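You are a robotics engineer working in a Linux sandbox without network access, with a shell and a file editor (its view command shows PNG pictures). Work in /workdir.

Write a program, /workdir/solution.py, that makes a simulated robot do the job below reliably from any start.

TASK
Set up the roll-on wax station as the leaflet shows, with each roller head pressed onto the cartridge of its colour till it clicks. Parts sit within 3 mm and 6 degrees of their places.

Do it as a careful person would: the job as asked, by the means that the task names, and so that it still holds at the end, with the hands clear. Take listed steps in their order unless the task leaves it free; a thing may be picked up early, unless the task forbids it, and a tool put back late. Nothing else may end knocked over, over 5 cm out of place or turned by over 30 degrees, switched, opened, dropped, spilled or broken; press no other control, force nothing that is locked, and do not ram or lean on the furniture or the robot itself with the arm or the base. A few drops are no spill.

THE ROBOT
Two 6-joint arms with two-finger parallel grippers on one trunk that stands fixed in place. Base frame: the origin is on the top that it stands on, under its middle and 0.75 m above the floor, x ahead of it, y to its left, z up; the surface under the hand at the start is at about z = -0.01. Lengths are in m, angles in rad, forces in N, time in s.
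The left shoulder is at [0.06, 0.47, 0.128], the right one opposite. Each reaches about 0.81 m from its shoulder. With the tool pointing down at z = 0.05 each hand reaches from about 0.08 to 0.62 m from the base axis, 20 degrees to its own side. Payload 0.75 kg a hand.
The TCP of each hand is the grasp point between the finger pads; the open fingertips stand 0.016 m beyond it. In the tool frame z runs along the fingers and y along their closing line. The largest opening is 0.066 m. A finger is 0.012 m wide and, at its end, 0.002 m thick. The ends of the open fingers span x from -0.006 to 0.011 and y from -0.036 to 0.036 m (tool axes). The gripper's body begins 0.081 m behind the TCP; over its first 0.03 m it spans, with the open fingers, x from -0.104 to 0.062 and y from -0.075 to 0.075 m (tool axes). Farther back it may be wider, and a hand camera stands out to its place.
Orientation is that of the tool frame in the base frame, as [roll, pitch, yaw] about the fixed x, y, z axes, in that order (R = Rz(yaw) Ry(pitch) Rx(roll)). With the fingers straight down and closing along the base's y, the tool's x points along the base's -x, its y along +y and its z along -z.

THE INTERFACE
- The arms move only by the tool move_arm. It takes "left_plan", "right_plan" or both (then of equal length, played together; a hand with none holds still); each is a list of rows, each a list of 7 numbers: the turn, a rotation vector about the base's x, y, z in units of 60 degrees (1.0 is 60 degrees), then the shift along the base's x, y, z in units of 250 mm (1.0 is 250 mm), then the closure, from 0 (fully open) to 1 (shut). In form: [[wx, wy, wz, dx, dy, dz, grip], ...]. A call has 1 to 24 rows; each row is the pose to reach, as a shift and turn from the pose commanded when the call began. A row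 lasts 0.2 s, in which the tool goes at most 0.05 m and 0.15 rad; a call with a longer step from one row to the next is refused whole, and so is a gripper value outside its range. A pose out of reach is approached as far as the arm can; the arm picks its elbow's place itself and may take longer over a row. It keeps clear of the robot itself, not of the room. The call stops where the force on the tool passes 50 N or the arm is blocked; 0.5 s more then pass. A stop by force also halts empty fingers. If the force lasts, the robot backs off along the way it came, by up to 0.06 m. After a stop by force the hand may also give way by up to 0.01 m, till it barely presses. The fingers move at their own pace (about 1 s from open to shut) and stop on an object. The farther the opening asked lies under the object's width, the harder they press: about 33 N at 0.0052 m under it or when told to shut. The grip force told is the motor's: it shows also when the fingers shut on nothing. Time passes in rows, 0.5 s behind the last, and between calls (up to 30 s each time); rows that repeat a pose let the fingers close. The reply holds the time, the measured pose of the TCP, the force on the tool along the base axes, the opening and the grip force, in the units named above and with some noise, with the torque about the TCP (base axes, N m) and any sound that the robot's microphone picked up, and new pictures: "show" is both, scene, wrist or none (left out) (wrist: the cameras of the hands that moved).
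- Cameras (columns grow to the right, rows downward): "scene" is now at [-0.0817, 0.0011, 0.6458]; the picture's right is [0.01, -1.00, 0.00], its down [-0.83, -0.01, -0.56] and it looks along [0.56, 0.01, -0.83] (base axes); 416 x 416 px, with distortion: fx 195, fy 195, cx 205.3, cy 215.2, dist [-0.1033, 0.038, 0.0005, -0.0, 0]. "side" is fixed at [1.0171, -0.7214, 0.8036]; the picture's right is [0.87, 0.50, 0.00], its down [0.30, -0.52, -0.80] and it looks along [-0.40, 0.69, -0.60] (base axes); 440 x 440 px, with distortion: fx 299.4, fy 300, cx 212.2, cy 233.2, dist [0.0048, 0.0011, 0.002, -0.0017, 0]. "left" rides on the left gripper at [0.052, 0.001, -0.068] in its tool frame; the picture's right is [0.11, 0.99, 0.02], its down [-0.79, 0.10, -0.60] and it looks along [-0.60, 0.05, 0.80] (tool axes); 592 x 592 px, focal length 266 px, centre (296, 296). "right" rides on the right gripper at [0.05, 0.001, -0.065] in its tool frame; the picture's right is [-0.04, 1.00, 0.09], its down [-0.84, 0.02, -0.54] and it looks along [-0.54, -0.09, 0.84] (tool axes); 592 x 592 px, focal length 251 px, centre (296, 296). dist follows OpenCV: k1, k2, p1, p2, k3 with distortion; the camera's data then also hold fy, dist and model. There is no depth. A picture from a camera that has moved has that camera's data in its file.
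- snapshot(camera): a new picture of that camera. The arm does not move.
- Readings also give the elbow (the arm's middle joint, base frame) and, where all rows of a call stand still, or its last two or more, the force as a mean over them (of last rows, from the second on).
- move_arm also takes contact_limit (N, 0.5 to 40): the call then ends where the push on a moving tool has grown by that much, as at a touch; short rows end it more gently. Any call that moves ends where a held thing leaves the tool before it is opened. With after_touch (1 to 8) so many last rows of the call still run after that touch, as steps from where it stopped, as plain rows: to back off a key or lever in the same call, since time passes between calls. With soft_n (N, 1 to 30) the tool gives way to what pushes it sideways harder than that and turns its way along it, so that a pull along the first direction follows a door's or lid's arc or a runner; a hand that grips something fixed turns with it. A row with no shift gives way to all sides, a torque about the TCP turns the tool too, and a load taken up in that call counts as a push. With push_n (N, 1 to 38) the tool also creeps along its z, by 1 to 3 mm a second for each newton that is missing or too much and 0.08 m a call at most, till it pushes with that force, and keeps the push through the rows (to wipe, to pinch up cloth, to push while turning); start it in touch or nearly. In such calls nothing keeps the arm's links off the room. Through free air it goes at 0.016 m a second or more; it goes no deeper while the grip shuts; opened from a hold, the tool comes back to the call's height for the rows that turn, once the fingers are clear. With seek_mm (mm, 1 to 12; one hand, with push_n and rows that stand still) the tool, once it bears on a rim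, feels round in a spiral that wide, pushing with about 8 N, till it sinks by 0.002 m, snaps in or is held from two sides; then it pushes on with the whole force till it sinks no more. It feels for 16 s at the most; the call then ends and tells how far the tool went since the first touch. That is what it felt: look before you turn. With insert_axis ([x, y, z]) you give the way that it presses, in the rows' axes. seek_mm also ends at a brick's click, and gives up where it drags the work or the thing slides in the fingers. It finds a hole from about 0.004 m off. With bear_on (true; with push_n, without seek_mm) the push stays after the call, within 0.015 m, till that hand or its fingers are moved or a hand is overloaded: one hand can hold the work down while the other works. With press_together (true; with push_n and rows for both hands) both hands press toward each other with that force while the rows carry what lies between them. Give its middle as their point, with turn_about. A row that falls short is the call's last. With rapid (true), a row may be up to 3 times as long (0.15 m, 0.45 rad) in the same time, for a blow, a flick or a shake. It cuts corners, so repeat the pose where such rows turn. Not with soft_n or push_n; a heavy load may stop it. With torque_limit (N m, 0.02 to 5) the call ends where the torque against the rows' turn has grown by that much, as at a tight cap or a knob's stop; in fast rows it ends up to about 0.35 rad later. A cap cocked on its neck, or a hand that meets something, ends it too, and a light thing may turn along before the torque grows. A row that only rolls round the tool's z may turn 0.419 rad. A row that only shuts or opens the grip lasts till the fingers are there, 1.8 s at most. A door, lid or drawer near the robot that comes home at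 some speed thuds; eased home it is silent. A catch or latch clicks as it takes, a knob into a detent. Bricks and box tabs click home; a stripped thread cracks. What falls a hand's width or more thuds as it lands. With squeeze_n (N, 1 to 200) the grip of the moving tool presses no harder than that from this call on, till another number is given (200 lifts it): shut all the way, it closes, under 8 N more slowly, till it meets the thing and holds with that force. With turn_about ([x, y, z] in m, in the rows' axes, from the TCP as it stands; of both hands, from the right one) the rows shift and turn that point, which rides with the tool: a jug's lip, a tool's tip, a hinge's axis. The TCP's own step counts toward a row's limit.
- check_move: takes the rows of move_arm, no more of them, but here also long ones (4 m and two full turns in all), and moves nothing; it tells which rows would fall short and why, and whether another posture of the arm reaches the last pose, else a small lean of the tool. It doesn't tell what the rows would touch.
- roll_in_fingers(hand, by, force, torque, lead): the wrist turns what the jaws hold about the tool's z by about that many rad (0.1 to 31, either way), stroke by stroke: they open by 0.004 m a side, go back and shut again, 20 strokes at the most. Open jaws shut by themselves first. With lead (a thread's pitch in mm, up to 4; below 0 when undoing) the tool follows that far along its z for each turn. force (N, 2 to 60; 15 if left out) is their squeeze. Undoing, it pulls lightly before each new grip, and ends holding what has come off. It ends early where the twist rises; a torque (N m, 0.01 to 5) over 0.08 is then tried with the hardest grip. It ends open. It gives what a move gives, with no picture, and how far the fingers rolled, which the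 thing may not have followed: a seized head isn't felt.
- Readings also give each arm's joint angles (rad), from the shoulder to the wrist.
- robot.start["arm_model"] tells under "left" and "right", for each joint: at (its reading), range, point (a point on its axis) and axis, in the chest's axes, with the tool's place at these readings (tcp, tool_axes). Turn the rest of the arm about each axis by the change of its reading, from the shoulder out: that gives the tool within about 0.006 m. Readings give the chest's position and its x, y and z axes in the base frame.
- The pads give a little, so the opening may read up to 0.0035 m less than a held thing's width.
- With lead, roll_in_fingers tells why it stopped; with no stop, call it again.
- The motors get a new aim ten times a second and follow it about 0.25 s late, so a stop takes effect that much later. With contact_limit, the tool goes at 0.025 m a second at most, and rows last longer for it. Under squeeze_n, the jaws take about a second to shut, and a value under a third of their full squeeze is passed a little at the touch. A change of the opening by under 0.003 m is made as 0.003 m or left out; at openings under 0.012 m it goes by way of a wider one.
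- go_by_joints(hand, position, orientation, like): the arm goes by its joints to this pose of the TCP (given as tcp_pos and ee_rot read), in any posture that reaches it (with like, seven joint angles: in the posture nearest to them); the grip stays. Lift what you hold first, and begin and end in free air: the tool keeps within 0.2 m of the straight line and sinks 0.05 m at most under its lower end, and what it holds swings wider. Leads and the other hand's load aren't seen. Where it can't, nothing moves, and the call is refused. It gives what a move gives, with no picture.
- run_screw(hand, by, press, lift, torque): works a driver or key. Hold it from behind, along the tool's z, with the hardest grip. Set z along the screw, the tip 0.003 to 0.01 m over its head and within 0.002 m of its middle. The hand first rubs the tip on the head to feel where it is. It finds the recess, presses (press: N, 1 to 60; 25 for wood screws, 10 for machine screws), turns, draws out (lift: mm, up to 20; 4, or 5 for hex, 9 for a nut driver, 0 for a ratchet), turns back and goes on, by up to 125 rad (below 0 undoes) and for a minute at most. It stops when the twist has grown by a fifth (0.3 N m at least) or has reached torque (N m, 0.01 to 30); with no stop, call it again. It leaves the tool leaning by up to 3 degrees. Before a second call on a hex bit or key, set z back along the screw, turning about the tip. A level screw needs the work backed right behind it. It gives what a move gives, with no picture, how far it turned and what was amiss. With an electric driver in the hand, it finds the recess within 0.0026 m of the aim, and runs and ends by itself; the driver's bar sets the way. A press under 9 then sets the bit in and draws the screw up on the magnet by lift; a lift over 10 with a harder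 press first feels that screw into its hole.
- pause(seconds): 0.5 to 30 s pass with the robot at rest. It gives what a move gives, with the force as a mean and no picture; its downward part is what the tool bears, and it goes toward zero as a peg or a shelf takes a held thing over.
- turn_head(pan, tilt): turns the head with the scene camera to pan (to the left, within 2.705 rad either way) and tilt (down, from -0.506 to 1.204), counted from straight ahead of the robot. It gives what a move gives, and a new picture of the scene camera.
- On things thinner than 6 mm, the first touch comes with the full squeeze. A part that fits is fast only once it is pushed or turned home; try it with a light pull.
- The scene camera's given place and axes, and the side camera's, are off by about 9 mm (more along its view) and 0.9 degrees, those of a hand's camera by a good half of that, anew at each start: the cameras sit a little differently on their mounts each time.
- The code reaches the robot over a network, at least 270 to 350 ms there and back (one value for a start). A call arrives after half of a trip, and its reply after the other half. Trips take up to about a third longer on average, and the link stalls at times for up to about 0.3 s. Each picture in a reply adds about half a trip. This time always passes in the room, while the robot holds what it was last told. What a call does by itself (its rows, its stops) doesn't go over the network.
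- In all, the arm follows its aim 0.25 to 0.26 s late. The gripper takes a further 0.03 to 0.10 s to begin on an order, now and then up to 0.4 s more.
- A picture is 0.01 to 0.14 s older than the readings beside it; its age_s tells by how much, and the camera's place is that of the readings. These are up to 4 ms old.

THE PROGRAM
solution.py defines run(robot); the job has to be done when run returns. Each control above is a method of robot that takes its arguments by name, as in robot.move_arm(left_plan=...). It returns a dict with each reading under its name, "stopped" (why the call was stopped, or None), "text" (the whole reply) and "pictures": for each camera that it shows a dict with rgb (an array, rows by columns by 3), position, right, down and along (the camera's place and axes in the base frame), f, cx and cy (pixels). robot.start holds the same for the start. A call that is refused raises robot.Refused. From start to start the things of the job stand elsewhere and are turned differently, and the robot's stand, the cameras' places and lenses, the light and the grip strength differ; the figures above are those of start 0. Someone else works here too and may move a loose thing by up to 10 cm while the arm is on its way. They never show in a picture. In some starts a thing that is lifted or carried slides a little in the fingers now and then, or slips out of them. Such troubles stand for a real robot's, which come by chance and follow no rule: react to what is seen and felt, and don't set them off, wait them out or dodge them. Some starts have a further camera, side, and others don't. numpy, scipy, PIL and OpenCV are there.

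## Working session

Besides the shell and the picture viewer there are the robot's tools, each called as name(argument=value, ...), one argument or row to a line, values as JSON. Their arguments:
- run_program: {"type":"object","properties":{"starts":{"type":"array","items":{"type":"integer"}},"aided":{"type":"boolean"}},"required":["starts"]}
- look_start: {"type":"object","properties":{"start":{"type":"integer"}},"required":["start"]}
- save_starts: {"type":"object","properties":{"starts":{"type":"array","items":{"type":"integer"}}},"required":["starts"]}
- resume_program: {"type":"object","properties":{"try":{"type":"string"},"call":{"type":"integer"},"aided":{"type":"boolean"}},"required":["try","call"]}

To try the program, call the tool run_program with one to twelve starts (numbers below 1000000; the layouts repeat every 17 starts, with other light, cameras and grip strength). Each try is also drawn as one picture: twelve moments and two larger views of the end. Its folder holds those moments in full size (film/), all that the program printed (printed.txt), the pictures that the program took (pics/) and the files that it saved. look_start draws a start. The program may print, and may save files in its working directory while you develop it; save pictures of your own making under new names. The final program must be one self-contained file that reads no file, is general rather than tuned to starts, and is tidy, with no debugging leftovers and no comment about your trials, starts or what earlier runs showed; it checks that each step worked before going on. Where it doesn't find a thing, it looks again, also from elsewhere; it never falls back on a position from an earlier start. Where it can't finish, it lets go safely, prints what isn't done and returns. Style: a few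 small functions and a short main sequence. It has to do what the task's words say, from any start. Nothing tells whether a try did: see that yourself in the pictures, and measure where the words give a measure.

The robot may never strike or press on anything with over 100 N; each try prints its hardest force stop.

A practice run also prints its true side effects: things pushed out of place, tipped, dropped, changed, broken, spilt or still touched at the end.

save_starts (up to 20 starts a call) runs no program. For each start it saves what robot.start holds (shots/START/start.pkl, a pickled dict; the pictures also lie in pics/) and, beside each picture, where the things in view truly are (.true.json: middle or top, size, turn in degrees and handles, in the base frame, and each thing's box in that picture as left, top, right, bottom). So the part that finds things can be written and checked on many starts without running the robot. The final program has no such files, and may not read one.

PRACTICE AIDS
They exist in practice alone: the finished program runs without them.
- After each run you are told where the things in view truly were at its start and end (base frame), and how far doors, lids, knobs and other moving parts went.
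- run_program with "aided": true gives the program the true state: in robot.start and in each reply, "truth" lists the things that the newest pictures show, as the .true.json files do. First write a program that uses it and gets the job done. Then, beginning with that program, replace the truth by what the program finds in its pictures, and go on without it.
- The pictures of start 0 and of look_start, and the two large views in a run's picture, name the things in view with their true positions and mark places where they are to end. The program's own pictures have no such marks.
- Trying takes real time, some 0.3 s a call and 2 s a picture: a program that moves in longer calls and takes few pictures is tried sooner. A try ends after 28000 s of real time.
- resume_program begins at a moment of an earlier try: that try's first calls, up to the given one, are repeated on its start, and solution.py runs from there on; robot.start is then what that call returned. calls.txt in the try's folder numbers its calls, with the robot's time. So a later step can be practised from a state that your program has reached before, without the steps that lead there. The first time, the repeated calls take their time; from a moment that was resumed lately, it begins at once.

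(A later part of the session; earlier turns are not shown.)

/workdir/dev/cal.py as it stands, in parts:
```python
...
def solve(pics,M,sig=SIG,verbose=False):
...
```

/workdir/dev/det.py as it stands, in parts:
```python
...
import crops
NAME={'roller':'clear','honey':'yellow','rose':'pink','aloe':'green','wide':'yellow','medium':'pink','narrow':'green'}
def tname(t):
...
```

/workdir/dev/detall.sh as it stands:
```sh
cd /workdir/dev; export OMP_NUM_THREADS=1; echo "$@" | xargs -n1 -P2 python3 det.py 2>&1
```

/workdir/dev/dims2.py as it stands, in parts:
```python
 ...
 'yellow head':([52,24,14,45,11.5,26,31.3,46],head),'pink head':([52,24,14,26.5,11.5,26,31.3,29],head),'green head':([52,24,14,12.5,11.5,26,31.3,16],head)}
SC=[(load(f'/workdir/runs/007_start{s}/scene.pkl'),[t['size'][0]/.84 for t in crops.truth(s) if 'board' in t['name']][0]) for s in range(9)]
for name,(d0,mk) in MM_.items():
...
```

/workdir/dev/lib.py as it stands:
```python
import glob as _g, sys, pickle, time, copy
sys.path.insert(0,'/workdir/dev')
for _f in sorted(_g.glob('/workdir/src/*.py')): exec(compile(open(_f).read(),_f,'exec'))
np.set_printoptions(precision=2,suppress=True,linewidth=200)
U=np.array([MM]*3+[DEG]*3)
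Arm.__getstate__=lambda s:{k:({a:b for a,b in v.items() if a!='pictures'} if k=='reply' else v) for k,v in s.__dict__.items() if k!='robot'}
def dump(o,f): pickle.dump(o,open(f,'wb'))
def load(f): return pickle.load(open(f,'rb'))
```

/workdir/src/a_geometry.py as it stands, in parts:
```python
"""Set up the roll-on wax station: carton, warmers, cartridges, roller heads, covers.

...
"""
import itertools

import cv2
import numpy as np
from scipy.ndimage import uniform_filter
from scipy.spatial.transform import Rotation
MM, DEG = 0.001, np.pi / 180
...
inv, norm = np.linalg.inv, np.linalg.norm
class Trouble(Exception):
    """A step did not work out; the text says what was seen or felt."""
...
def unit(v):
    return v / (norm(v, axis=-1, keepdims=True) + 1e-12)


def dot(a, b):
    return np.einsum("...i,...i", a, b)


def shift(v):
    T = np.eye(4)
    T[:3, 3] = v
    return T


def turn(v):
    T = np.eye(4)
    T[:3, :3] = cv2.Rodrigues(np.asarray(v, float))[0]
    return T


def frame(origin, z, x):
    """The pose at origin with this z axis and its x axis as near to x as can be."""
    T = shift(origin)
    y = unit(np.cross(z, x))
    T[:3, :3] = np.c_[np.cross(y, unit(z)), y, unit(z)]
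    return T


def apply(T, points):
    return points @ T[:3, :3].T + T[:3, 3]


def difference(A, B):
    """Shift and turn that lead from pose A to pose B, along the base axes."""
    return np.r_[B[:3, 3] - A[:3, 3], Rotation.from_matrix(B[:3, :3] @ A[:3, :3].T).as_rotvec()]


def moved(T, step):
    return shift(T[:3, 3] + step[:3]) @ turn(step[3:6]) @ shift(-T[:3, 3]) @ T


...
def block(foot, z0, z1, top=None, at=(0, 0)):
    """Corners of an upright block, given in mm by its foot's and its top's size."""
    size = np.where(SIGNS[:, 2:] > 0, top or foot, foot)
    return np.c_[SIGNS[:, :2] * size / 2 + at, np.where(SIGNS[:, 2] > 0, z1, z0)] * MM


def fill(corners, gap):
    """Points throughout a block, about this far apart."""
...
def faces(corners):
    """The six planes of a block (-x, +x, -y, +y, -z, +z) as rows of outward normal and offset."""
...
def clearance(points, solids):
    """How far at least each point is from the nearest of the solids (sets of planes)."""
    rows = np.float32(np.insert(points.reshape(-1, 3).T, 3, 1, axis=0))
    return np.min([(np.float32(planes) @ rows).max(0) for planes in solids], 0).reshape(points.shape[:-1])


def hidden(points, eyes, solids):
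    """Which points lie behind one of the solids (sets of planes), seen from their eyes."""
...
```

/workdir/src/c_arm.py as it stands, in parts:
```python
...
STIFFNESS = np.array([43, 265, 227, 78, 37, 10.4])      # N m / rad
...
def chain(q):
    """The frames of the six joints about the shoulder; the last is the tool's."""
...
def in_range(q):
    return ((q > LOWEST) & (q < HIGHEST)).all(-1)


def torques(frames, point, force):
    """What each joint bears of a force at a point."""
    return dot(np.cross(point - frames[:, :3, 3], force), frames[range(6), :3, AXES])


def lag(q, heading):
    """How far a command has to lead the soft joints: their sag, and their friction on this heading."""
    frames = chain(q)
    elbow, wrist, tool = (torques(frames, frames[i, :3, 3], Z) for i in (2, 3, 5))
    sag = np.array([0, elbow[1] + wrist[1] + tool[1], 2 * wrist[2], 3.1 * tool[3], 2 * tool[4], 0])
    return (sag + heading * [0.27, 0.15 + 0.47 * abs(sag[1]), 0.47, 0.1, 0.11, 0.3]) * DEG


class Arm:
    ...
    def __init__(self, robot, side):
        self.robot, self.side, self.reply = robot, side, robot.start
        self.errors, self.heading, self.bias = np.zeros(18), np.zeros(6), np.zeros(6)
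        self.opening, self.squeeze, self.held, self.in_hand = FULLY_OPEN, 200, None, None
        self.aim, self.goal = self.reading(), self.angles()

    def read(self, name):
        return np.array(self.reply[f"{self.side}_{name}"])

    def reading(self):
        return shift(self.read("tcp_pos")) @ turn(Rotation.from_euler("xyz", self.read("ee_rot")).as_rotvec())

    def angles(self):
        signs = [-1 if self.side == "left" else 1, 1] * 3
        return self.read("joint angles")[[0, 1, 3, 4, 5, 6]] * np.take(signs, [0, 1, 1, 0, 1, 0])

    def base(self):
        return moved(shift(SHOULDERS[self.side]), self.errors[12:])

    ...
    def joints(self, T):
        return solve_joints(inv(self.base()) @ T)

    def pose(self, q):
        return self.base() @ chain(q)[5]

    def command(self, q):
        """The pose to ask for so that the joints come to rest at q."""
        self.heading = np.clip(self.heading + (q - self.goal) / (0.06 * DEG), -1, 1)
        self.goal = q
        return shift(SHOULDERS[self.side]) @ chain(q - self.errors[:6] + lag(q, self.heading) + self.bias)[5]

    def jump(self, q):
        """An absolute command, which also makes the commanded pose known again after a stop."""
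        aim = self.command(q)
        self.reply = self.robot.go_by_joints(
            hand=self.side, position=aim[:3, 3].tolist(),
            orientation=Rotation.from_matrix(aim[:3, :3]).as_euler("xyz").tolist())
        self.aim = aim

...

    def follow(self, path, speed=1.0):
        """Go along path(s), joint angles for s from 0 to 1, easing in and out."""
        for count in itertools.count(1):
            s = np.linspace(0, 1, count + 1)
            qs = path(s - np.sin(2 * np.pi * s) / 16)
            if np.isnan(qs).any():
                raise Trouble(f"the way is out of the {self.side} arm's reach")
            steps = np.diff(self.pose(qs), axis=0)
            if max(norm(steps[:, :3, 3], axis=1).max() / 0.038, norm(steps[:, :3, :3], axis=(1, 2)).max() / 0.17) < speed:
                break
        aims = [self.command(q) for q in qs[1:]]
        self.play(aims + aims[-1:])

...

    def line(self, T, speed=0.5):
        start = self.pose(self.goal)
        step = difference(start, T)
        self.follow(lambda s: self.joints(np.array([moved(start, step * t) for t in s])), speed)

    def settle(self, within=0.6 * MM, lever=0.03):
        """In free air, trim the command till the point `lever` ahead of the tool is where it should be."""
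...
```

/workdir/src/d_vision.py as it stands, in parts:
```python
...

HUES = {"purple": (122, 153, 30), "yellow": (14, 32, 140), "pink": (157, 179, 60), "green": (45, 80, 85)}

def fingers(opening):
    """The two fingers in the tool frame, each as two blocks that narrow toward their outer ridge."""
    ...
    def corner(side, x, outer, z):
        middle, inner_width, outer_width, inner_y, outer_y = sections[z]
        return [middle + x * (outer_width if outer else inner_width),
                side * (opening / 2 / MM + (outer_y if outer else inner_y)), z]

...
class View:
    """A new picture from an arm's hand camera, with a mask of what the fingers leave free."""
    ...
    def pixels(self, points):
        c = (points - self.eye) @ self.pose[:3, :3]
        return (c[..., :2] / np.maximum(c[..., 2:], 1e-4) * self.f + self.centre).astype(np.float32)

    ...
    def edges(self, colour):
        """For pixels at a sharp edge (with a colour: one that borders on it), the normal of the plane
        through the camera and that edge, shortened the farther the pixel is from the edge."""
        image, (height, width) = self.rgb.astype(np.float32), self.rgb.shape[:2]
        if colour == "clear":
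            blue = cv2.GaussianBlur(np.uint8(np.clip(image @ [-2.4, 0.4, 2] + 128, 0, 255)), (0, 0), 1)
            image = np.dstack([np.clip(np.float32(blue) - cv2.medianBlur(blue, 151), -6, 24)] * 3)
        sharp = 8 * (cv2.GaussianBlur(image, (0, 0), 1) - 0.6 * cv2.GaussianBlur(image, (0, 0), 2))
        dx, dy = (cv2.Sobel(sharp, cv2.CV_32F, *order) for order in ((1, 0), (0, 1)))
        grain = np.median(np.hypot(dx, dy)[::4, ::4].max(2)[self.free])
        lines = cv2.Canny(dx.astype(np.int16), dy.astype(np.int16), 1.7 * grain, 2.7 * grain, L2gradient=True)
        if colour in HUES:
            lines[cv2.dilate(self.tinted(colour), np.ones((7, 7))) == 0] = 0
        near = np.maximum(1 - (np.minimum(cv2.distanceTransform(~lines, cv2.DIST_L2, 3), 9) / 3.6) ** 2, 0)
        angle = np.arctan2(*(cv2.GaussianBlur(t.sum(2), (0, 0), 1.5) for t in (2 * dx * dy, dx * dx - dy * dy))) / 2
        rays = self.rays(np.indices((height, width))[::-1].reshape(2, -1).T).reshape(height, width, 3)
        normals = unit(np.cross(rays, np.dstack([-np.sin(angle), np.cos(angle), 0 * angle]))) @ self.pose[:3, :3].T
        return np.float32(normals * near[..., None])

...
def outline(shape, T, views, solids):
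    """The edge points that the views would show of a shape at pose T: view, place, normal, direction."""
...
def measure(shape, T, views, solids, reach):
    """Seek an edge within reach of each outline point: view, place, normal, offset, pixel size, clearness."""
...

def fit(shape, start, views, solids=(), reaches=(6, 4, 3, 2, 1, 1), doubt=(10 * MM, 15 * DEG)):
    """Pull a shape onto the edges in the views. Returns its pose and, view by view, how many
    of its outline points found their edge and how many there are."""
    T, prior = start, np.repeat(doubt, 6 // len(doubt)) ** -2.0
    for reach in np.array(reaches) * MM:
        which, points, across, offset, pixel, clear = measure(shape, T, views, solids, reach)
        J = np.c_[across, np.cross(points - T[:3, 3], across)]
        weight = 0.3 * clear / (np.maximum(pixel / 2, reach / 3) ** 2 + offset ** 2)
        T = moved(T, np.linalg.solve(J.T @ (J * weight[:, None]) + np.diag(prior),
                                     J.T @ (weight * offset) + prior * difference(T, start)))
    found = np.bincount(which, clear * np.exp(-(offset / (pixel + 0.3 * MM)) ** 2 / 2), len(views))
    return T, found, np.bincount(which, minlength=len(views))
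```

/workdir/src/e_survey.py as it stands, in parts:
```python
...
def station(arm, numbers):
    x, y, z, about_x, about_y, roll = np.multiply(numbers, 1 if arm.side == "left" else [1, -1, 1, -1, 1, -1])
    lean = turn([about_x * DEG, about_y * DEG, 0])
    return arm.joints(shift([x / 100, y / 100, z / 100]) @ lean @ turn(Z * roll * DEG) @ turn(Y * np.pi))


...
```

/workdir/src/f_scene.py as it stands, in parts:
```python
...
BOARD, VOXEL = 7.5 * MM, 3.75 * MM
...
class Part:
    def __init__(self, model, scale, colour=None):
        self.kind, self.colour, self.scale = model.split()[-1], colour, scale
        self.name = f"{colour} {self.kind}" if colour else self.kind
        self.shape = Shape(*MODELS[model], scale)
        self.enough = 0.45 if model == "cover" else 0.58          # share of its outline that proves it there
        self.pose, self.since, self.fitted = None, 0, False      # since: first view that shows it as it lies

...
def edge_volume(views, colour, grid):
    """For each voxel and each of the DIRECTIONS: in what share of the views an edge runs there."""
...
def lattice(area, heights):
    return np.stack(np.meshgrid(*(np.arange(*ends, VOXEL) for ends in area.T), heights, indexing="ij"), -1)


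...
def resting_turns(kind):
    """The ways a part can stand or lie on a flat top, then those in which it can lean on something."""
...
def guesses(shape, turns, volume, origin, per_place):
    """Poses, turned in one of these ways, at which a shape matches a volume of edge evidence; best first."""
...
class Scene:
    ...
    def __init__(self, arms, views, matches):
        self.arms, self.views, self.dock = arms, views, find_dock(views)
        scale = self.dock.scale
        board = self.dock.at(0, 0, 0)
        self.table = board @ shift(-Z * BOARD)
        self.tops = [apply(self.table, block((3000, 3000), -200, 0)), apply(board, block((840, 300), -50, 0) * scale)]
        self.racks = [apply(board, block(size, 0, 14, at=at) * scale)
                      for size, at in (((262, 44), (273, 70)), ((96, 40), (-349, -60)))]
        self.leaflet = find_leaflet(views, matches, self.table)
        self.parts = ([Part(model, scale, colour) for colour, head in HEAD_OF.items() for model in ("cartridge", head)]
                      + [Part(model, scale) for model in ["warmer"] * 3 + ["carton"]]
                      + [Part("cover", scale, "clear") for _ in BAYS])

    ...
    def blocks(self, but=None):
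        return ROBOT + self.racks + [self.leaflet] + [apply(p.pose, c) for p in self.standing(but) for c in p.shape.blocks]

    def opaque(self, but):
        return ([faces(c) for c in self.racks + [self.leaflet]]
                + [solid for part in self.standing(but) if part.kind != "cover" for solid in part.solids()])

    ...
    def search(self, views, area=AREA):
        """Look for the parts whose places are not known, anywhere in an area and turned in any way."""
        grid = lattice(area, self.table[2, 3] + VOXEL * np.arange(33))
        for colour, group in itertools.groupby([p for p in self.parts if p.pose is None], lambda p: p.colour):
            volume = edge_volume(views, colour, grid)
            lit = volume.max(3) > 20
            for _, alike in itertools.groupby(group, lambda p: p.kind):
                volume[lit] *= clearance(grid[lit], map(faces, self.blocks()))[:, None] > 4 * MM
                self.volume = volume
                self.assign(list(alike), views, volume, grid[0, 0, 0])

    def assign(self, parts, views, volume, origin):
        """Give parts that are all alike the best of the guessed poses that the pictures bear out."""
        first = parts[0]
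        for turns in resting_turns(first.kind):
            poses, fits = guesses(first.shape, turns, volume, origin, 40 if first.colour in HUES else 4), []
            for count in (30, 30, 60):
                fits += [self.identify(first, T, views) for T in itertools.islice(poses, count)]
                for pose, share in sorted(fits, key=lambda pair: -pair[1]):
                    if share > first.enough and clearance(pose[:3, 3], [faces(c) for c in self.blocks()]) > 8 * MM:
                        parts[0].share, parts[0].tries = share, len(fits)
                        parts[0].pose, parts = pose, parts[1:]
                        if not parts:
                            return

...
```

View /workdir/v/a.png

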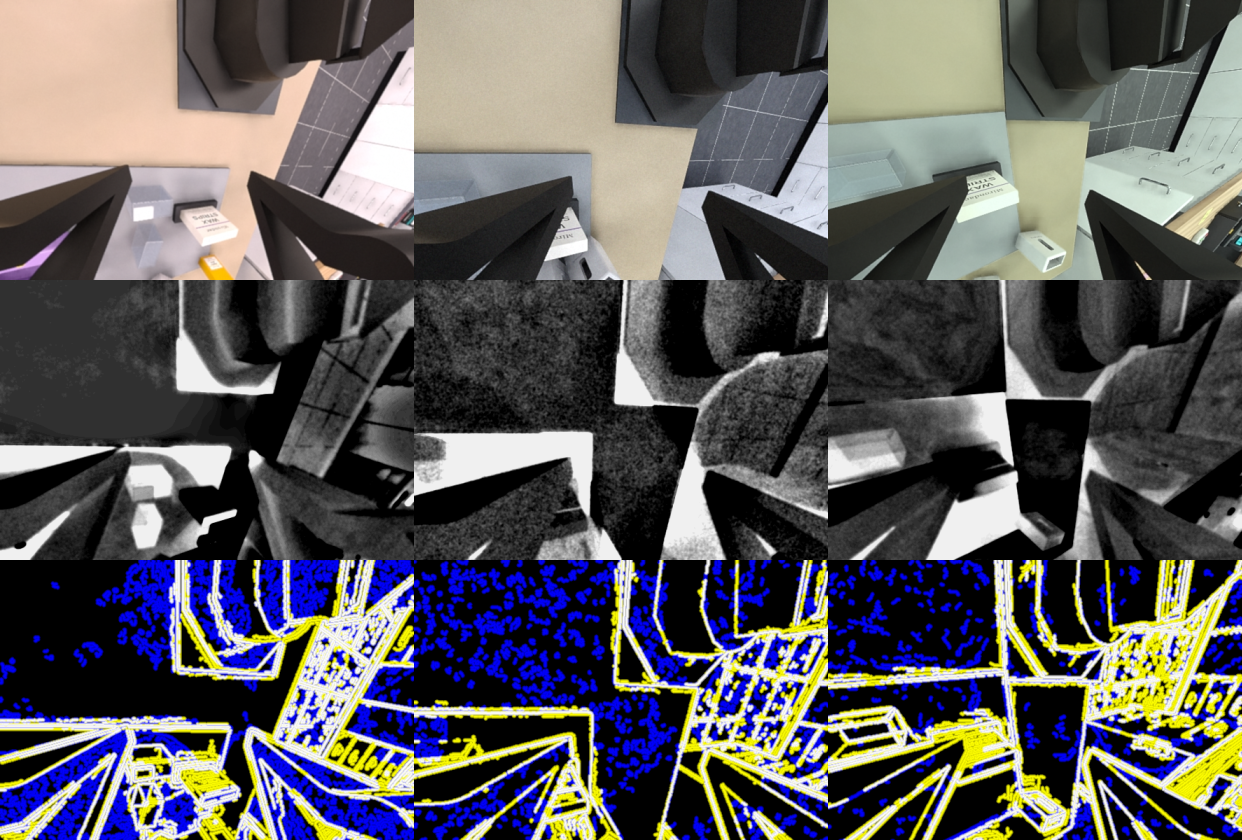

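```bash
cd /workdir && cat > /tmp/a.py <<'E'
import sys; sys.path.insert(0,'/workdir/dev')
from det import *
import lib,inspect,textwrap
src=textwrap.dedent(inspect.getsource(View.edges));a=src.index('        blue =');b=src.index('    sharp =')
exec(inspect.getsource(guesses).replace('yield T','yield _,T'))
VAR={'rgb':'image','blue':'np.dstack([cv2.GaussianBlur(image@np.float32([-1,0.2,0.8]),(0,0),1)]*3)','both':'np.dstack([image.mean(2)*.5,cv2.GaussianBlur(image@np.float32([-1,0.2,0.8]),(0,0),1)*1.5,0*image[...,0]])'}
for s in map(int,sys.argv[1:]):
  sc=load(f'/workdir/runs/007_start{s}/scene.pkl');C=np.array([p.pose[:3,3] for p in sc.parts[10:]]);o=[]
  for p in sc.parts[10:]: p.pose=None
  for n,e in VAR.items():
    exec(src[:a]+f'        image={e}\n'+src[b:]);View.edges=edges
    grid=lattice(AREA,sc.table[2,3]+VOXEL*np.arange(20));vol=edge_volume(sc.views,'clear',grid);lit=vol.max(3)>10;vol[lit]*=clearance(grid[lit],map(faces,sc.blocks()))[:,None]>4*MM
    G=list(itertools.islice(guesses(p.shape,resting_turns('cover')[0],vol,grid[0,0,0],4),100));k=[np.append(norm(C-T[:3,3],axis=1),0.04).argmin() for _,T in G]
    o+=[n,[int(G[k.index(i)][0]) if i in k else 0 for i in range(4)]]
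  print(s,*o,flush=True)
E
export OMP_NUM_THREADS=1; python3 /tmp/a.py 0 3 5 & python3 /tmp/a.py 6 7 8; wait
```

```text
0 rgb [496, 405, 252, 218] blue [409, 384, 248, 225] both [553, 487, 282, 231]
6 rgb [572, 442, 340, 255] blue [614, 448, 355, 306] both [649, 520, 408, 279]
3 rgb [462, 409, 353, 205] blue [487, 425, 412, 223] both [556, 449, 442, 224]
7 rgb [530, 412, 420, 297] blue [594, 473, 378, 260] both [608, 541, 421, 300]
5 rgb [553, 398, 410, 218] blue [556, 424, 418, 220] both [596, 511, 491, 217]
8 rgb [509, 439, 379, 314] blue [500, 445, 392, 213] both [550, 489, 443, 230]
```

```bash
cd /workdir && python3 - <<'E'
s=open('src/d_vision.py').read()
a=s.index('        image, (height');b=s.index('        sharp = 8')
s=s[:a]+'''        image, (height, width) = self.rgb @ GREY_BLUE_GREEN.T, self.rgb.shape[:2]
        image[..., 1:] = cv2.GaussianBlur(image[..., 1:], (0, 0), 1)
'''+s[b:]
s=s.replace("if colour in HUES:","if colour:").replace('''HUES = {''','''GREY_BLUE_GREEN = np.float32([[0.17, 0.17, 0.17], [-1.5, 0.3, 1.2], [-0.5, 0.5, 0]])
HUES = {''')
a=s.index('def fit(')
s=s[:a]+'''def fit(shape, start, views, solids=(), reaches=(6, 4, 3, 2, 1, 1), doubt=(10, 10, 10, 15, 15, 15), about=None):
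    """Pull a shape onto the edges in the views. doubt tells in mm and degrees how far it may have
    shifted and turned along the axes of the pose `about`. Returns the new pose and, view by view,
    how many outline points found their edge and how many there are."""
    about = start if about is None else about
    T, x, prior = start, np.zeros(6), (np.repeat([MM, DEG], 3) * doubt) ** -2
    for reach in np.array(reaches) * MM:
        which, points, across, offset, pixel, clear = measure(shape, T, views, solids, reach)
        across = across @ about[:3, :3]
        J = np.c_[across, np.cross(apply(inv(about), points) - x[:3], across)]
        weight = 0.3 * clear / (np.maximum(pixel / 2 + 0.1 * MM, reach / 3) ** 2 + offset ** 2)
        x += np.linalg.solve(J.T @ (J * weight[:, None]) + np.diag(prior), J.T @ (weight * offset) - prior * x)
        T = about @ moved(np.eye(4), x) @ inv(about) @ start
    found = np.bincount(which, clear * np.exp(-(offset / (pixel + 0.3 * MM)) ** 2 / 2), len(views))
    return T, found, np.bincount(which, minlength=len(views))
'''
open('src/d_vision.py','w').write(s)
s=open('src/f_scene.py').read()
s=s.replace('''["warmer"] * 3 + ["carton"]]
                      + [Part("cover", scale, "clear") for _ in BAYS])''','''["warmer"] * 3 + ["carton"] + ["cover"] * 3])''').replace("first.colour in HUES","first.colour").replace('volume.max(3) > 20','volume.max(3) > 10')
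s=s.replace("                self.volume = volume\n","                self.volume = volume  #DEV\n").replace("share, len(fits)\n","share, len(fits)  #DEV\n")
open('src/f_scene.py','w').write(s)
E
sed -i "s/'roller':'clear',//" dev/det.py; bash dev/detall.sh 007_start{0..8}
```

```text
0 1s 40s scale 0.946 ca87/30 he72/30 ca75/30 he76/30 ca84/30 he73/30 wa89/30 wa86/30 wa85/30 ca89/30 co69/30 co64/30 co56/30
1 1s 40s scale 0.955 ca79/30 he76/30 ca84/30 he76/30 ca84/30 he74/30 wa86/30 wa83/30 wa80/30 ca82/30 co67/30 co67/30 co58/30
2 1s 38s scale 0.923 ca87/30 he75/30 ca82/30 he70/30 ca86/30 he70/30 wa88/30 wa84/30 wa78/30 ca85/30 co69/30 co63/30 co57/30
3 1s 38s scale 0.990 ca77/30 he72/30 ca77/30 he70/30 ca82/30 he74/30 wa89/30 wa83/30 wa79/30 ca72/30 co60/30 co59/30 co50/30
4 1s 39s scale 0.969 ca87/30 he81/30 ca77/30 he77/30 ca89/30 he74/30 wa86/30 wa85/30 wa78/30 ca75/30 co78/30 co69/30 co62/30
5 1s 38s scale 0.953 ca85/30 he76/30 ca84/30 he68/30 ca85/30 he70/30 wa86/30 wa82/30 wa82/30 ca86/30 co72/30 co58/30 co57/30
6 1s 38s scale 0.930 ca84/30 he73/30 ca84/30 he74/30 ca83/30 he71/30 wa88/30 wa86/30 wa75/30 ca85/30 co69/30 co61/30 co59/30
7 1s 40s scale 0.983 ca82/30 he77/30 ca77/30 he76/30 ca88/30 he77/30 wa87/30 wa87/30 wa75/30 ca72/30 co77/30 co66/30 co61/30
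8 1s 39s scale 0.970 ca83/30 he67/30 ca84/30 he74/30 ca86/30 he71/30 wa91/30 wa87/30 wa86/30 ca83/30 co68/30 co64/30 co59/30
```

```bash
cd /workdir && cat > src/g_plan.py <<'E'


# ---------------------------------------------------------------- planning

HAND = [block((58, 150), -115, -81, at=(-4, 0)), block((50, 44), -140, -82, at=(-83, 0)),
        block((26, 20), -95, -64, at=(51, 0)), block((70, 56), -200, -115)]
LIMBS = {1: fill(block((110, 90), 150, 335, at=(35, 0)), 0.05), 2: fill(block((60, 80), -25, 325), 0.04)}
CAMERA = np.array([0.051, 0, -0.067])
PINCH, SLACK, BACK_OFF, LIFT = 0.010, 0.016, 0.06, 0.05
GRIP_HEIGHT = {"carton": 80, "warmer": 91, "cartridge": 95, "head": 8, "cover": 40}      # mm in the drawing
Grip = namedtuple("Grip", "tool width cost")        # tool: the tool's pose in the part's frame
Move = namedtuple("Move", "arm grip target cost")
random = np.random.default_rng(0)


@functools.cache
def hand_points(opening):
    gaps = [0.007, 0.015] * 2 + [0.018] * len(HAND)
    return np.vstack([fill(c, gap) for c, gap in zip(fingers(min(opening, FULLY_OPEN)) + HAND, gaps)])


def room(arm, q, on_tool, solids):
    """The clearance of an arm, and of points that ride on its tool, at each row of joint angles."""
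    frames = arm.base() @ chain(q)
    points = [p @ frames[i, :, :3, :3].swapaxes(1, 2) + frames[i, :, None, :3, 3] for i, p in [*LIMBS.items(), (5, on_tool)]]
    return clearance(np.concatenate(points, 1), solids).min(1)


@functools.cache
def grips(part):
    """All the ways to hold a part: by its broad faces, its narrow ones, or a warmer by one wall."""
    height, size = GRIP_HEIGHT[part.kind], part.shape.size
    holds, body = [((0, 0, height), Y, size[1], 0), ((0, 0, height), X, size[0], 2)], part.shape.blocks
    if part.kind == "warmer":
        holds += [((x, y, 98), X, 6.7 * MM * part.scale, 5) for x in (-29.7, 29.7) for y in (-3, 3)]
        body = [block(wall, 0, 100, at=np.multiply(at, side)) * part.scale - part.shape.middle
                for wall, at in (((6.7, 38), (29.7, 0)), ((66, 6.7), (0, 15.7))) for side in (-1, 1)]
    found, solids = [], [faces(c) for c in body]
    for (point, axis, width, cost), side, angle in itertools.product(holds, (-1, 1), np.arange(0, 360, 6) * DEG):
        along = turn(axis * angle)[:3, 2]
        tool = frame(np.array(point) * MM * part.scale - part.shape.middle - along * PINCH, along, np.cross(side * axis, along))
        if width < FULLY_OPEN - 5 * MM and clearance(apply(tool, hand_points(width + SLACK)), solids).min() > 0:
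            found.append(Grip(tool, width, cost))
    return found


def grip_costs(arm, part, pose, solids, lift=LIFT):
    """For each grip, how awkward it is for the arm to take or leave the part at a pose; inf if it cannot."""
    tools = pose @ np.array([grip.tool for grip in grips(part)])
    stops = [tools @ shift(-Z * BACK_OFF * s) for s in (0, 0.4, 1)] + [shift(Z * lift * s) @ tools for s in (0.4, 1)]
    q, costs = arm.joints(np.stack(stops, 1)), np.full(len(tools), np.inf)
    for i in np.flatnonzero(in_range(q).all(1) & (tools[:, 2, 2] < -0.4) & (np.ptp(q, axis=1).max(1) < 1.5)):
        gap = room(arm, q[i], hand_points(grips(part)[i].width + SLACK), solids).min()
        if gap > 1 * MM:
            strain = 0.05 / (0.05 + np.minimum(q[i] - LOWEST, HIGHEST - q[i]).min())
            costs[i] = grips(part)[i].cost + 4 * (1 + tools[i, 2, 2]) + 6 * MM / gap + strain
    return costs


def fitting_costs(arm, part, home, depth, solids):
    """Like grip_costs, for the part's place in the station; the camera has to see down its side."""
    outside = [(abs(apply(grip.tool, CAMERA)) - part.shape.size / 2)[:2].max() for grip in grips(part)]
    return grip_costs(arm, part, home, solids, depth + 0.03) + np.where(np.array(outside) > 0.012, 0, np.inf)


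def cheapest(part, takes, leaves):
    """The best move, from the costs of taking {arm: costs} and of leaving [(arm, target, costs)]."""
    moves = [Move(arm, grips(part)[np.argmin(takes[arm] + costs)], target, np.min(takes[arm] + costs))
             for arm, target, costs in leaves]
    return min(moves, key=lambda move: move.cost)


def free_spots(scene, part, lean):
    """Poses, in random order, in which the part could be put down well clear of everything."""
    others = [faces(c) for c in scene.blocks(part)]
    for _ in range(1500):
        rest = turn(Z * random.uniform(0, 2 * np.pi)) @ lean
        corners = apply(rest, part.shape.corners)
        spot = random.uniform([-0.38, -0.24], [0.38, 0.13])
        beyond = (abs(corners[:, :2] + spot) - np.array([0.42, 0.15]) * part.scale).max(1)
        if beyond.max() < -0.008 or beyond.min() > 0.008:
            pose = scene.table @ shift([*spot, BOARD * (beyond[0] < 0) - corners[:, 2].min()]) @ rest
            if clearance(apply(pose, fill(part.shape.blocks[0], 0.015)), others).min() > 0.025:
                yield pose


def plan_move(scene, part, home, depth):
    """The next move for a part: straight to its place if that is handy, else to a better spot on the table."""
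    solids = scene.obstacles(part)

    def at(pose):
        return {arm: grip_costs(arm, part, pose, solids) for arm in scene.arms}

    takes = at(part.pose)
    fits = [(arm, T, fitting_costs(arm, part, T, depth, solids)) for arm in scene.arms for T in (home, home @ turn(Z * np.pi))]
    direct = cheapest(part, takes, fits)
    moves = [direct]
    for spot in itertools.islice(free_spots(scene, part, np.eye(4)), 150 * (direct.cost > 8)):
        there = at(spot)
        first = cheapest(part, takes, [(arm, spot, there[arm]) for arm in there])
        moves.append(first._replace(cost=first.cost + 2 + cheapest(part, there, fits).cost))
    if all(move.cost == np.inf for move in moves):
        for spot in itertools.islice(free_spots(scene, part, turn(X * np.pi / 2)), 100):
            moves.append(cheapest(part, takes, [(arm, spot, costs) for arm, costs in at(spot).items()]))
    best = min(moves, key=lambda move: move.cost)
    if best.cost == np.inf:
        raise Trouble("neither hand can get at it")
    return best, best is direct


def plan_way(scene, arm, goal):
    """A curve in joint space from where the arm is to the goal that keeps clear of everything."""
    on_tool, solids, start = hand_points(arm.opening), scene.obstacles(arm.held), arm.goal
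    if arm.held:
        on_tool = np.vstack([hand_points(arm.width)] + [apply(arm.in_hand, fill(c, 0.012)) for c in arm.held.shape.blocks])
    s = np.linspace(0, 1, 50)
    for attempt in range(400):
        size = min(attempt / 60, 1)
        knots = np.linspace(start, goal, 4)
        knots[1:3] += size * (random.normal(0, 0.25, (2, 6)) - np.outer(random.random(2), [0, 0.8, 0.3, 0, -0.6, 0]))
        knots[1:3] += min(attempt, 1) * np.outer(random.random(2) * [-1, 1], goal - start) / 3
        way = BPoly(knots[:, None], [0, 1])
        q = way(s)
        if (q > np.minimum(LOWEST, start) - 0.01).all() and (q < np.maximum(HIGHEST, start) + 0.01).all():
            gaps = room(arm, q, on_tool, solids)
            if (gaps > np.minimum(0.025, np.minimum(gaps[0] + 0.06 * s, gaps[-1] + 0.06 * s[::-1])) - 2 * MM).all():
                return way
    raise Trouble(f"there is no clear way for the {arm.side} arm")


def plan_look(scene, arm, point, part, earlier):
    """Joint angles for a close look at a point, from another side than the earlier views."""
    turns = Rotation.from_rotvec(random.normal(0, 0.45, (600, 3)) * [1, 1, 0]) * Rotation.from_rotvec(np.outer(random.uniform(-np.pi, np.pi, 600), Z))
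    tools = np.tile(shift(point), (600, 1, 1))
    tools[:, :3, :3] = turns.as_matrix() * [-1, 1, -1]
    tools[:, :3, 3] -= dot(tools[:, :3, :3], random.uniform([0, 0, 0.11], [0.03, 0, 0.17], (600, 1, 3)))
    q, eyes = arm.joints(tools), tools[:, :3, :3] @ CAMERA + tools[:, :3, 3]
    alike = sum(np.exp(6 * (unit(eyes - point) @ unit(view.eye - point) - 1)) for view in earlier)
    costs = 4 * alike + 0.5 * abs(q - arm.goal).max(1) + 8 * norm(eyes - point, axis=1) + 3 * hidden(eyes, point[None], scene.opaque(part))
    solids = scene.obstacles(None)
    for i in np.argsort(costs):
        if in_range(q[i]) and tools[i, 2, 3] > 0.135 and room(arm, q[i:i + 1], hand_points(arm.opening), solids)[0] > 0.03:
            return q[i]
    raise Trouble(f"the {arm.side} hand cannot get a look at it")
E
cat > src/h_skills.py <<'E'


# ---------------------------------------------------------------- handling the parts

SQUEEZE = {"carton": 12, "cover": 12}       # N; the other parts are sturdy


def travel(scene, arm, goal):
    """Move an arm through free air, once the other one is out of the way."""
    for other in scene.arms:
        if other is not arm and abs(other.goal - station(other, PARK)).max() > 0.2:
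            other.follow(plan_way(scene, other, station(other, PARK)))
    arm.follow(plan_way(scene, arm, goal))


def look(scene, arm, point, part, count, views=()):
    views = list(views)
    for _ in range(count):
        travel(scene, arm, plan_look(scene, arm, point, part, views))
        views.append(View(arm))
    return views


def confirm(scene, part, views):
    """Measure a part anew; it has to be where it was thought to be, in the last view too."""
    pose, found, count = fit(part.shape, part.pose, views, scene.opaque(part))
    LOG("confirm", difference(part.pose, pose) / U, found / (count + 1e-9), count)  #DEV
    if found.sum() < 0.8 * part.enough * count.sum() or found[-1] < 0.6 * part.enough * (count[-1] - 5):
        raise Trouble("it is no longer where it was seen")
    part.pose = pose


def measure_in_hand(scene, arm, doubt):
    """Measure how the part sits in the fingers."""
    part, tool, view = arm.held, arm.tool(), View(arm)
    pose, found, count = fit(part.shape, tool @ arm.in_hand, [view], scene.opaque(part), (3, 2, 2, 1, 1), doubt, tool @ shift(Z * PINCH))
    LOG("in hand", difference(arm.in_hand, inv(tool) @ pose) / U, found / (count + 1e-9), count, arm.read("grip_width"), pic=(view, part, pose))  #DEV
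    arm.in_hand = inv(tool) @ pose
    return view


def pick(scene, part, move):
    arm, grip = move.arm, move.grip
    views = look(scene, arm, part.pose[:3, 3], part, 2)
    confirm(scene, part, views)
    travel(scene, arm, arm.joints(part.pose @ grip.tool @ shift(-Z * BACK_OFF)))
    confirm(scene, part, views + [View(arm)])
    tool = part.pose @ grip.tool
    arm.opening = min(grip.width + SLACK, FULLY_OPEN)
    arm.line(tool @ shift(-Z * 0.035))
    arm.settle(1.2 * MM)
    arm.line(tool, 0.3)
    arm.settle(0.7 * MM, PINCH)
    LOG("at grip", difference(tool, arm.tool()) / U)  #DEV
    arm.grip(0, SQUEEZE.get(part.kind, 200))
    arm.width = float(arm.read("grip_width"))
    LOG("gripped", arm.width, round(grip.width, 4), arm.read("grasp_force"), difference(tool, arm.tool()) / U)  #DEV
    if not -4.5 * MM < arm.width - grip.width < 3 * MM:
        raise Trouble(f"the fingers shut to {arm.width / MM:.0f} mm, not on its {grip.width / MM:.0f} mm")
    arm.held = part
    arm.in_hand = moved(np.eye(4), difference(np.eye(4), inv(arm.tool()) @ tool) * [1, 0, 1, 0, 1, 0]) @ inv(grip.tool)
    arm.line(shift(Z * LIFT) @ tool, 0.3)
    measure_in_hand(scene, arm, (1.5, 0.7, 1, 0.7, 3, 0.5))


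def let_go(arm):
    arm.held.pose, arm.held = arm.tool() @ arm.in_hand, None
    arm.grip(arm.width + SLACK * 0.8)
    arm.line(arm.tool() @ shift(-Z * BACK_OFF), 0.4)
    arm.opening = FULLY_OPEN
E
python3 - <<'E'
s=open('src/a_geometry.py').read()
s=s.replace('import itertools\n','import functools\nimport itertools\nfrom collections import namedtuple\n').replace('from scipy.nd','from scipy.interpolate import BPoly\nfrom scipy.nd')
open('src/a_geometry.py','w').write(s)
s=open('src/f_scene.py').read()
s=s.replace('''    def opaque(''','''    def obstacles(self, but):
        return [faces(c) for c in self.tops + self.blocks(but)] + [faces(self.leaflet) - [0, 0, 0, 0.008]]

    def opaque(''')
open('src/f_scene.py','w').write(s)
E
cat >> dev/lib.py <<'E'
import os
PICS=[];CLOCK=[None]
def LOG(*a,pic=None):
    t=max(x.reply['time'] for x in CLOCK[0]) if CLOCK[0] else 0
    if pic: PICS.append(pic);a+=(f'#{len(PICS)-1}',)
    with np.printoptions(precision=2,suppress=True,linewidth=300,formatter={'float_kind':lambda x:f'{x:.2f}'.rstrip('0').rstrip('.') if abs(x)<1 else f'{x:.1f}'}):
        print(f'{t:.0f}',*a,file=open('log.txt','a'))
def cached(robot):
    s=int(os.getcwd().split('start')[1].split('_')[0]);sc=load(sorted(_g.glob(f'/workdir/runs/*_start{s}/scene.pkl'))[0]);CLOCK[0]=sc.arms
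    for a in sc.arms: e=a.errors;a.__init__(robot,a.side);a.errors=e;a.jump(station(a,PARK))
    return s,sc
def overlay(view,part,pose,k=2):
    im=cv2.resize(view.rgb[...,::-1],None,fx=k,fy=k,interpolation=cv2.INTER_CUBIC)
    for a in (view.pixels(outline(part.shape,pose,[view],[])[1])+.5)*k-.5: cv2.circle(im,tuple((a*16).astype(int)),20,(0,0,255),-1,cv2.LINE_AA,4)
    return im
E
cat > /tmp/a.py <<'E'
import sys; sys.path.insert(0,'/workdir/dev')
from lib import *
for s in map(int,sys.argv[1:]):
    sc=load(f'/workdir/runs/007_start{s}/scene.pkl');P=sc.parts;t=time.time();o=[]
    W=sorted(P[6:9],key=lambda p:-p.pose[1,3]);C=sorted(P[10:],key=lambda p:-p.pose[1,3])
    jobs=[(P[9],sc.dock,(*SLOT,12),28)]+[(w,sc.dock,(*b,12),28) for w,b in zip(W,BAYS)][::-1]+[(c,w,(0,0,15),85) for c,w in zip(P[0:6:2],W)]+[(h,c,(0,0,100),10) for h,c in zip(P[1:6:2],P[0:6:2])]+[(c,w,(0,0,100),50) for c,w in zip(C,W)][::-1]
    for p,r,at,d in jobs:
        home=r.at(*at)@shift(p.shape.middle);x=p.kind[:4]+':'
        for i in range(3):
            try: m,direct=plan_move(sc,p,home,d*MM)
            except Trouble: x+='FAIL';break
            x+=f'{m.arm.side[0]}{m.grip.cost}({np.arccos(-(p.pose@m.grip.tool)[2,2])/DEG:.0f},{np.arccos(-(m.target@m.grip.tool)[2,2])/DEG:.0f}){m.cost:.0f}';p.pose=m.target
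            if direct: break
        p.pose=home;o.append(x)
    print(s,f'{time.time()-t:.0f}s',*o,flush=True)
E
export OMP_NUM_THREADS=1; python3 /tmp/a.py 0 3 & python3 /tmp/a.py 4 7 8; wait
```

```text
4 29s cart:l0(12,12)1 warm:r0(24,24)2 warm:l0(6,6)2 warm:l0(0,0)0 cart:r0(24,24)6 cart:r0(6,6)3 cart:r0(0,0)2 head:r0(0,0)12l0(0,0)4 head:r0(0,0)3 head:r0(1,0)3 cove:r2(30,60)9 cove:l0(18,18)1 cove:FAIL
7 10s cart:l0(24,24)1 warm:l0(36,36)3 warm:l0(18,18)2 warm:l0(6,6)0 cart:r0(30,30)7 cart:r0(6,6)3 cart:r0(0,0)2 head:r0(0,0)12l0(0,0)4 head:r0(0,0)3 head:r0(0,0)3 cove:r0(0,0)1 cove:l0(24,24)2 cove:l0(6,6)1
0 40s cart:l0(18,18)1 warm:r0(30,30)2 warm:l0(12,12)2 warm:l0(0,0)0 cart:r0(36,36)6 cart:l0(18,18)5 cart:r2(12,12)7r2(0,0)6r2(24,66)13 head:r2(42,66)11 head:r0(6,6)4 head:r0(6,6)4 cove:r0(6,6)1 cove:l0(18,18)2 cove:l0(11,6)2
8 17s cart:l0(18,18)1 warm:r0(18,18)1 warm:FAIL warm:l0(4,6)0 cart:r0(24,24)6 cart:r0(6,6)2 cart:r0(0,0)2 head:r2(38,48)9 head:r0(0,0)3 head:r0(0,0)3 cove:r0(0,0)1 cove:l0(18,18)2 cove:l0(6,6)1
3 17s cart:l0(6,6)1 warm:r0(6,6)1 warm:l0(12,12)2 warm:l0(6,6)0 cart:l0(0,0)2 cart:r0(30,30)7 cart:r0(6,6)2 head:r0(0,0)11l0(0,0)4 head:r0(0,0)12l0(0,0)4 head:r0(6,6)4 cove:r0(6,6)1 cove:l0(5,6)1 cove:l0(0,0)1
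```

```bash
cd /workdir && python3 - <<'E'
s=open('src/c_arm.py').read()
s=s.replace("lag(q, self.heading) + self.bias)[5]","lag(q, self.heading) + self.bias + self.effort)[5]").replace("        self.aim, self.goal = self.reading(), self.angles()","        self.aim, self.goal, self.effort, self.width = self.reading(), self.angles(), np.zeros(6), 0")
s=s.replace('''    def follow(self, path, speed=1.0):
        """Go along path(s), joint angles for s from 0 to 1, easing in and out."""''','''    def follow(self, path, speed=1.0, effort=np.zeros(6), rows=1):
        """Go along path(s), joint angles for s from 0 to 1, easing in and out, and build up an effort."""''').replace("itertools.count(1)","itertools.count(rows)").replace('''        aims = [self.command(q) for q in qs[1:]]
''','''        aims = [self.command(q, e) for q, e in zip(qs[1:], np.linspace(self.effort, effort, count + 1)[1:])]
''').replace("def command(self, q):","def command(self, q, effort):").replace("        self.goal = q\n","        self.goal, self.effort = q, effort\n").replace("self.bias + self.effort","self.bias + effort").replace("self.command(q)\n","self.command(q, np.zeros(6))\n")
s=s.replace('''    def line(self, T, speed=0.5):
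        start = self.pose(self.goal)
''','''    def line(self, T, speed=0.5, force=0 * Z, point=0 * Z, rows=1):
        """Go straight to a pose, and end up bearing with a force on what touches the given point."""
        start, effort = self.pose(self.goal), torques(self.base() @ chain(self.joints(T)), point, force) / STIFFNESS
''').replace("for t in s])), speed)","for t in s])), speed, effort, rows)")
open('src/c_arm.py','w').write(s)
E
cat > solution.py <<'E'
import sys,traceback; sys.path.insert(0,'/workdir/dev')
from lib import *
def extra(arm): return [l for l in arm.reply['text'].split('\n') if not l.startswith(('time','left','right','chest','head'))]
def insert(sc,arm,p,r,at,depth):
    def home():
        H=r.at(*at)@shift(p.shape.middle);return H if H[:3,0]@m0[:3,0]>0 else H@turn(Z*np.pi)
    m0=sc.move.target;foot=shift(-p.shape.middle)
    def st(n): LOG(n,difference(np.eye(4),inv(entry@foot)@arm.tool()@arm.in_hand@foot)/U,'F',arm.read('wrist_force'),*extra(arm));return (inv(entry)@arm.tool()@arm.in_hand)[2,3]
    def go(T,**k): arm.line(T@inv(arm.in_hand),**k)
    entry=home()@shift(Z*depth)
    travel(sc,arm,arm.joints(entry@shift(Z*0.028)@inv(arm.in_hand)));measure_in_hand(sc,arm,(.7,.5,.5,.5,2,.4))
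    go(entry@shift(Z*0.004),speed=0.2);st('above');arm.settle(0.5*MM,(arm.in_hand@foot)[2,3]);st('settled')
    v=measure_in_hand(sc,arm,(.5,.5,.3,.5,1,.4));T,f,c=fit(r.shape,r.pose,[v],sc.opaque(r)+[faces(apply(arm.tool()@arm.in_hand,b)) for b in p.shape.blocks],(2,1,1),(.7,.7,.4,.2,.2,.3))
    LOG('receiver',difference(r.pose,T)/U,f/c,c,pic=(v,r,T));r.pose=T;entry=home()@shift(Z*depth)
    go(entry@shift(Z*0.002),speed=0.1);arm.settle(0.35*MM,(arm.in_hand@foot)[2,3]);st('settled')
    go(entry@shift(-Z*0.005),speed=0.05);z=st('straight')
    for k in range(4):
        if z<-0.003: break
        sx,sy=SIGNS[[0,3,1,2][k],1:];half=p.shape.size/2;corner=shift(half*[sx,sy,-1]);cap=-1 if p.kind=='head' else 1
        def tilted(a,b,off,z): return entry@shift([cap*sx*off,cap*sy*off,z])@corner@turn([-sy*a*0.002/half[1],sx*b*0.002/half[0],0])@inv(corner)
        go(entry@shift(Z*0.004),speed=0.1);go(tilted(1,1,-0.002,0.002),speed=0.2);arm.settle(0.7*MM,(arm.in_hand@foot)[2,3]);st(' tilted')
        go(tilted(1,1,-0.002,-0.003),speed=0.1);st(' down');F=dict(force=entry[:3,:3]@[cap*sx*.6,cap*sy*.6,0],point=(entry@corner)[:3,3])
        go(tilted(1,1,0.001,-0.003),rows=3,**F);st(' slid');go(tilted(0,0,0.001,-0.003),rows=8,**F);st(' level');go(tilted(0,0,0.0,-0.006),rows=3);z=st(' in')
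    if z>-0.003: raise Trouble('not in')
    go(home(),speed=0.2);st('home');c=(home()@foot)[:3,3]
    go(home()@shift(-Z*0.005),speed=0.1);st('beyond')
    if p.kind=='head':
        for f in (5,10,20,30,38): go(home(),force=-Z*f,point=c,rows=3);st(f'press {f}')
    arm.line(arm.tool(),rows=2);let_go(arm);views=look(sc,arm,p.pose[:3,3],p,2,[View(arm)]);p.pose,f,c=fit(p.shape,p.pose,views,sc.opaque(p))
    LOG('RESULT',p.name,difference(np.eye(4),inv(home())@p.pose)/U,f/(c+1e-9),c,pic=(views[-1],p,p.pose))
def run(robot):
    s,sc=cached(robot);P=sc.parts
    W=sorted(P[6:9],key=lambda p:-p.pose[1,3]);C=sorted(P[10:],key=lambda p:-p.pose[1,3]);k={4:2,7:1,3:0,1:1}[s]
    jobs=[(P[9],sc.dock,(*SLOT,12),28),(W[k],sc.dock,(*BAYS[k],12),28),(P[2*k],W[k],(0,0,15),85),(P[2*k+1],P[2*k],(0,0,100),10),(C[0],W[k],(0,0,100),48)]
    try:
        for p,r,at,d in jobs:
            d*=MM*p.scale;sc.move,direct=plan_move(sc,p,r.at(*at)@shift(p.shape.middle),d);LOG('=====',p.name,sc.move.arm.side,direct)
            if not direct: continue
            pick(sc,p,sc.move);p.pose=None;insert(sc,sc.move.arm,p,r,at,d)
    except Exception: LOG(traceback.format_exc(-2))
    dump(PICS,'pics.pkl')
E
```

```text
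(no output)
```

run_program(
  starts=[4,7],
)

```text
start 4: the program ran to its end; ended at 118 s after 61 calls; force stops 0; side effects: wax warmer2 is still touched; picture: runs/008_start4/film.png
truly, at the start (base frame, m): wax strip carton middle [0.226, 0.309, 0.053], turned 96.0 degrees; roll-on warmer middle [0.366, 0.364, 0.053], turned 173.0 degrees; honey wax cartridge middle [0.361, -0.366, 0.058], turned 135.0 degrees; roller cover middle [0.276, 0.211, 0.031], turned 96.0 degrees; roll-on warmer middle [0.405, 0.292, 0.053], turned 174.0 degrees; rose wax cartridge middle [0.435, -0.059, 0.058], turned -26.0 degrees; roller cover middle [0.138, 0.353, 0.031], turned -9.0 degrees; roll-on warmer middle [0.412, 0.032, 0.053], turned 100.0 degrees; aloe wax cartridge middle [0.485, -0.282, 0.058], turned 131.0 degrees; roller cover middle [0.14, -0.106, 0.012], turned 123.0 degrees; wide roller head middle [0.319, -0.284, 0.02], turned 103.0 degrees; medium roller head middle [0.295, -0.22, 0.02], turned -85.0 degrees; narrow roller head middle [0.313, -0.378, 0.02], turned -81.0 degrees; wax station leaflet middle [0.582, 0.011, 0.129], turned -83.0 degrees; wax warmer dock middle [0.32, -0.018, 0.024], turned -84.0 degrees; wax kit board middle [0.32, -0.018, 0.007], turned -84.0 degrees
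truly, at the end (base frame, m): wax strip carton middle [0.356, -0.014, 0.068], turned 97.0 degrees; roll-on warmer middle [0.366, 0.364, 0.053], turned 173.0 degrees; honey wax cartridge middle [0.361, -0.366, 0.058], turned 135.0 degrees; roller cover middle [0.276, 0.211, 0.031], turned 96.0 degrees; roll-on warmer middle [0.405, 0.292, 0.053], turned 174.0 degrees; rose wax cartridge middle [0.435, -0.059, 0.058], turned -26.0 degrees; roller cover middle [0.138, 0.352, 0.031], turned -9.0 degrees; roll-on warmer middle [0.411, 0.031, 0.101], turned 100.0 degrees; aloe wax cartridge middle [0.485, -0.282, 0.058], turned 131.0 degrees; roller cover middle [0.14, -0.106, 0.012], turned 123.0 degrees; wide roller head middle [0.319, -0.284, 0.02], turned 103.0 degrees; medium roller head middle [0.295, -0.22, 0.02], turned -85.0 degrees; narrow roller head middle [0.313, -0.378, 0.02], turned -81.0 degrees; wax warmer dock middle [0.321, -0.018, 0.024], turned -84.0 degrees; wax station leaflet middle [0.582, 0.011, 0.129], turned -83.0 degrees; wax kit board middle [0.321, -0.018, 0.007], turned -84.0 degrees

start 7: the program ran to its end; ended at 375 s after 199 calls; force stops 0; side effects: wax head1 is still touched; picture: runs/008_start7/film.png
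truly, at the start (base frame, m): wax strip carton middle [0.324, 0.302, 0.05], turned 88.0 degrees; roll-on warmer middle [0.528, 0.253, 0.05], turned 101.0 degrees; honey wax cartridge middle [0.492, -0.431, 0.055], turned 95.0 degrees; roller cover middle [0.361, 0.189, 0.029], turned -91.0 degrees; roll-on warmer middle [0.446, 0.278, 0.05], turned 57.0 degrees; rose wax cartridge middle [0.485, -0.229, 0.055], turned -127.0 degrees; roller cover middle [0.262, 0.355, 0.029], turned -14.0 degrees; roll-on warmer middle [0.514, 0.05, 0.05], turned 87.0 degrees; aloe wax cartridge middle [0.492, -0.356, 0.055], turned -145.0 degrees; roller cover middle [0.147, 0.062, 0.021], turned -171.0 degrees; wide roller head middle [0.317, -0.306, 0.017], turned 88.0 degrees; medium roller head middle [0.322, -0.231, 0.017], turned -87.0 degrees; narrow roller head middle [0.323, -0.381, 0.017], turned -108.0 degrees; wax warmer dock middle [0.374, -0.038, 0.021], turned -92.0 degrees; wax kit board middle [0.374, -0.038, 0.004], turned -92.0 degrees; wax station leaflet middle [0.643, -0.046, 0.126], turned -92.0 degrees
truly, at the end (base frame, m): wax strip carton middle [0.409, -0.039, 0.066], turned -92.0 degrees; roll-on warmer middle [0.358, -0.037, 0.066], turned 88.0 degrees; honey wax cartridge middle [0.492, -0.431, 0.055], turned 95.0 degrees; roller cover middle [0.361, 0.189, 0.029], turned -91.0 degrees; roll-on warmer middle [0.446, 0.278, 0.05], turned 57.0 degrees; rose wax cartridge middle [0.358, -0.037, 0.086], turned 88.0 degrees; roller cover middle [0.262, 0.355, 0.029], turned -14.0 degrees; roll-on warmer middle [0.514, 0.05, 0.05], turned 87.0 degrees; aloe wax cartridge middle [0.492, -0.356, 0.055], turned -145.0 degrees; roller cover middle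 [0.147, 0.062, 0.021], turned -171.0 degrees; wide roller head middle [0.317, -0.306, 0.017], turned 88.0 degrees; medium roller head middle [0.356, -0.036, 0.155], turned 88.0 degrees; narrow roller head middle [0.323, -0.381, 0.017], turned -108.0 degrees; wax warmer dock middle [0.374, -0.038, 0.021], turned -92.0 degrees; wax kit board middle [0.374, -0.038, 0.004], turned -92.0 degrees; wax station leaflet middle [0.643, -0.046, 0.126], turned -92.0 degrees
```

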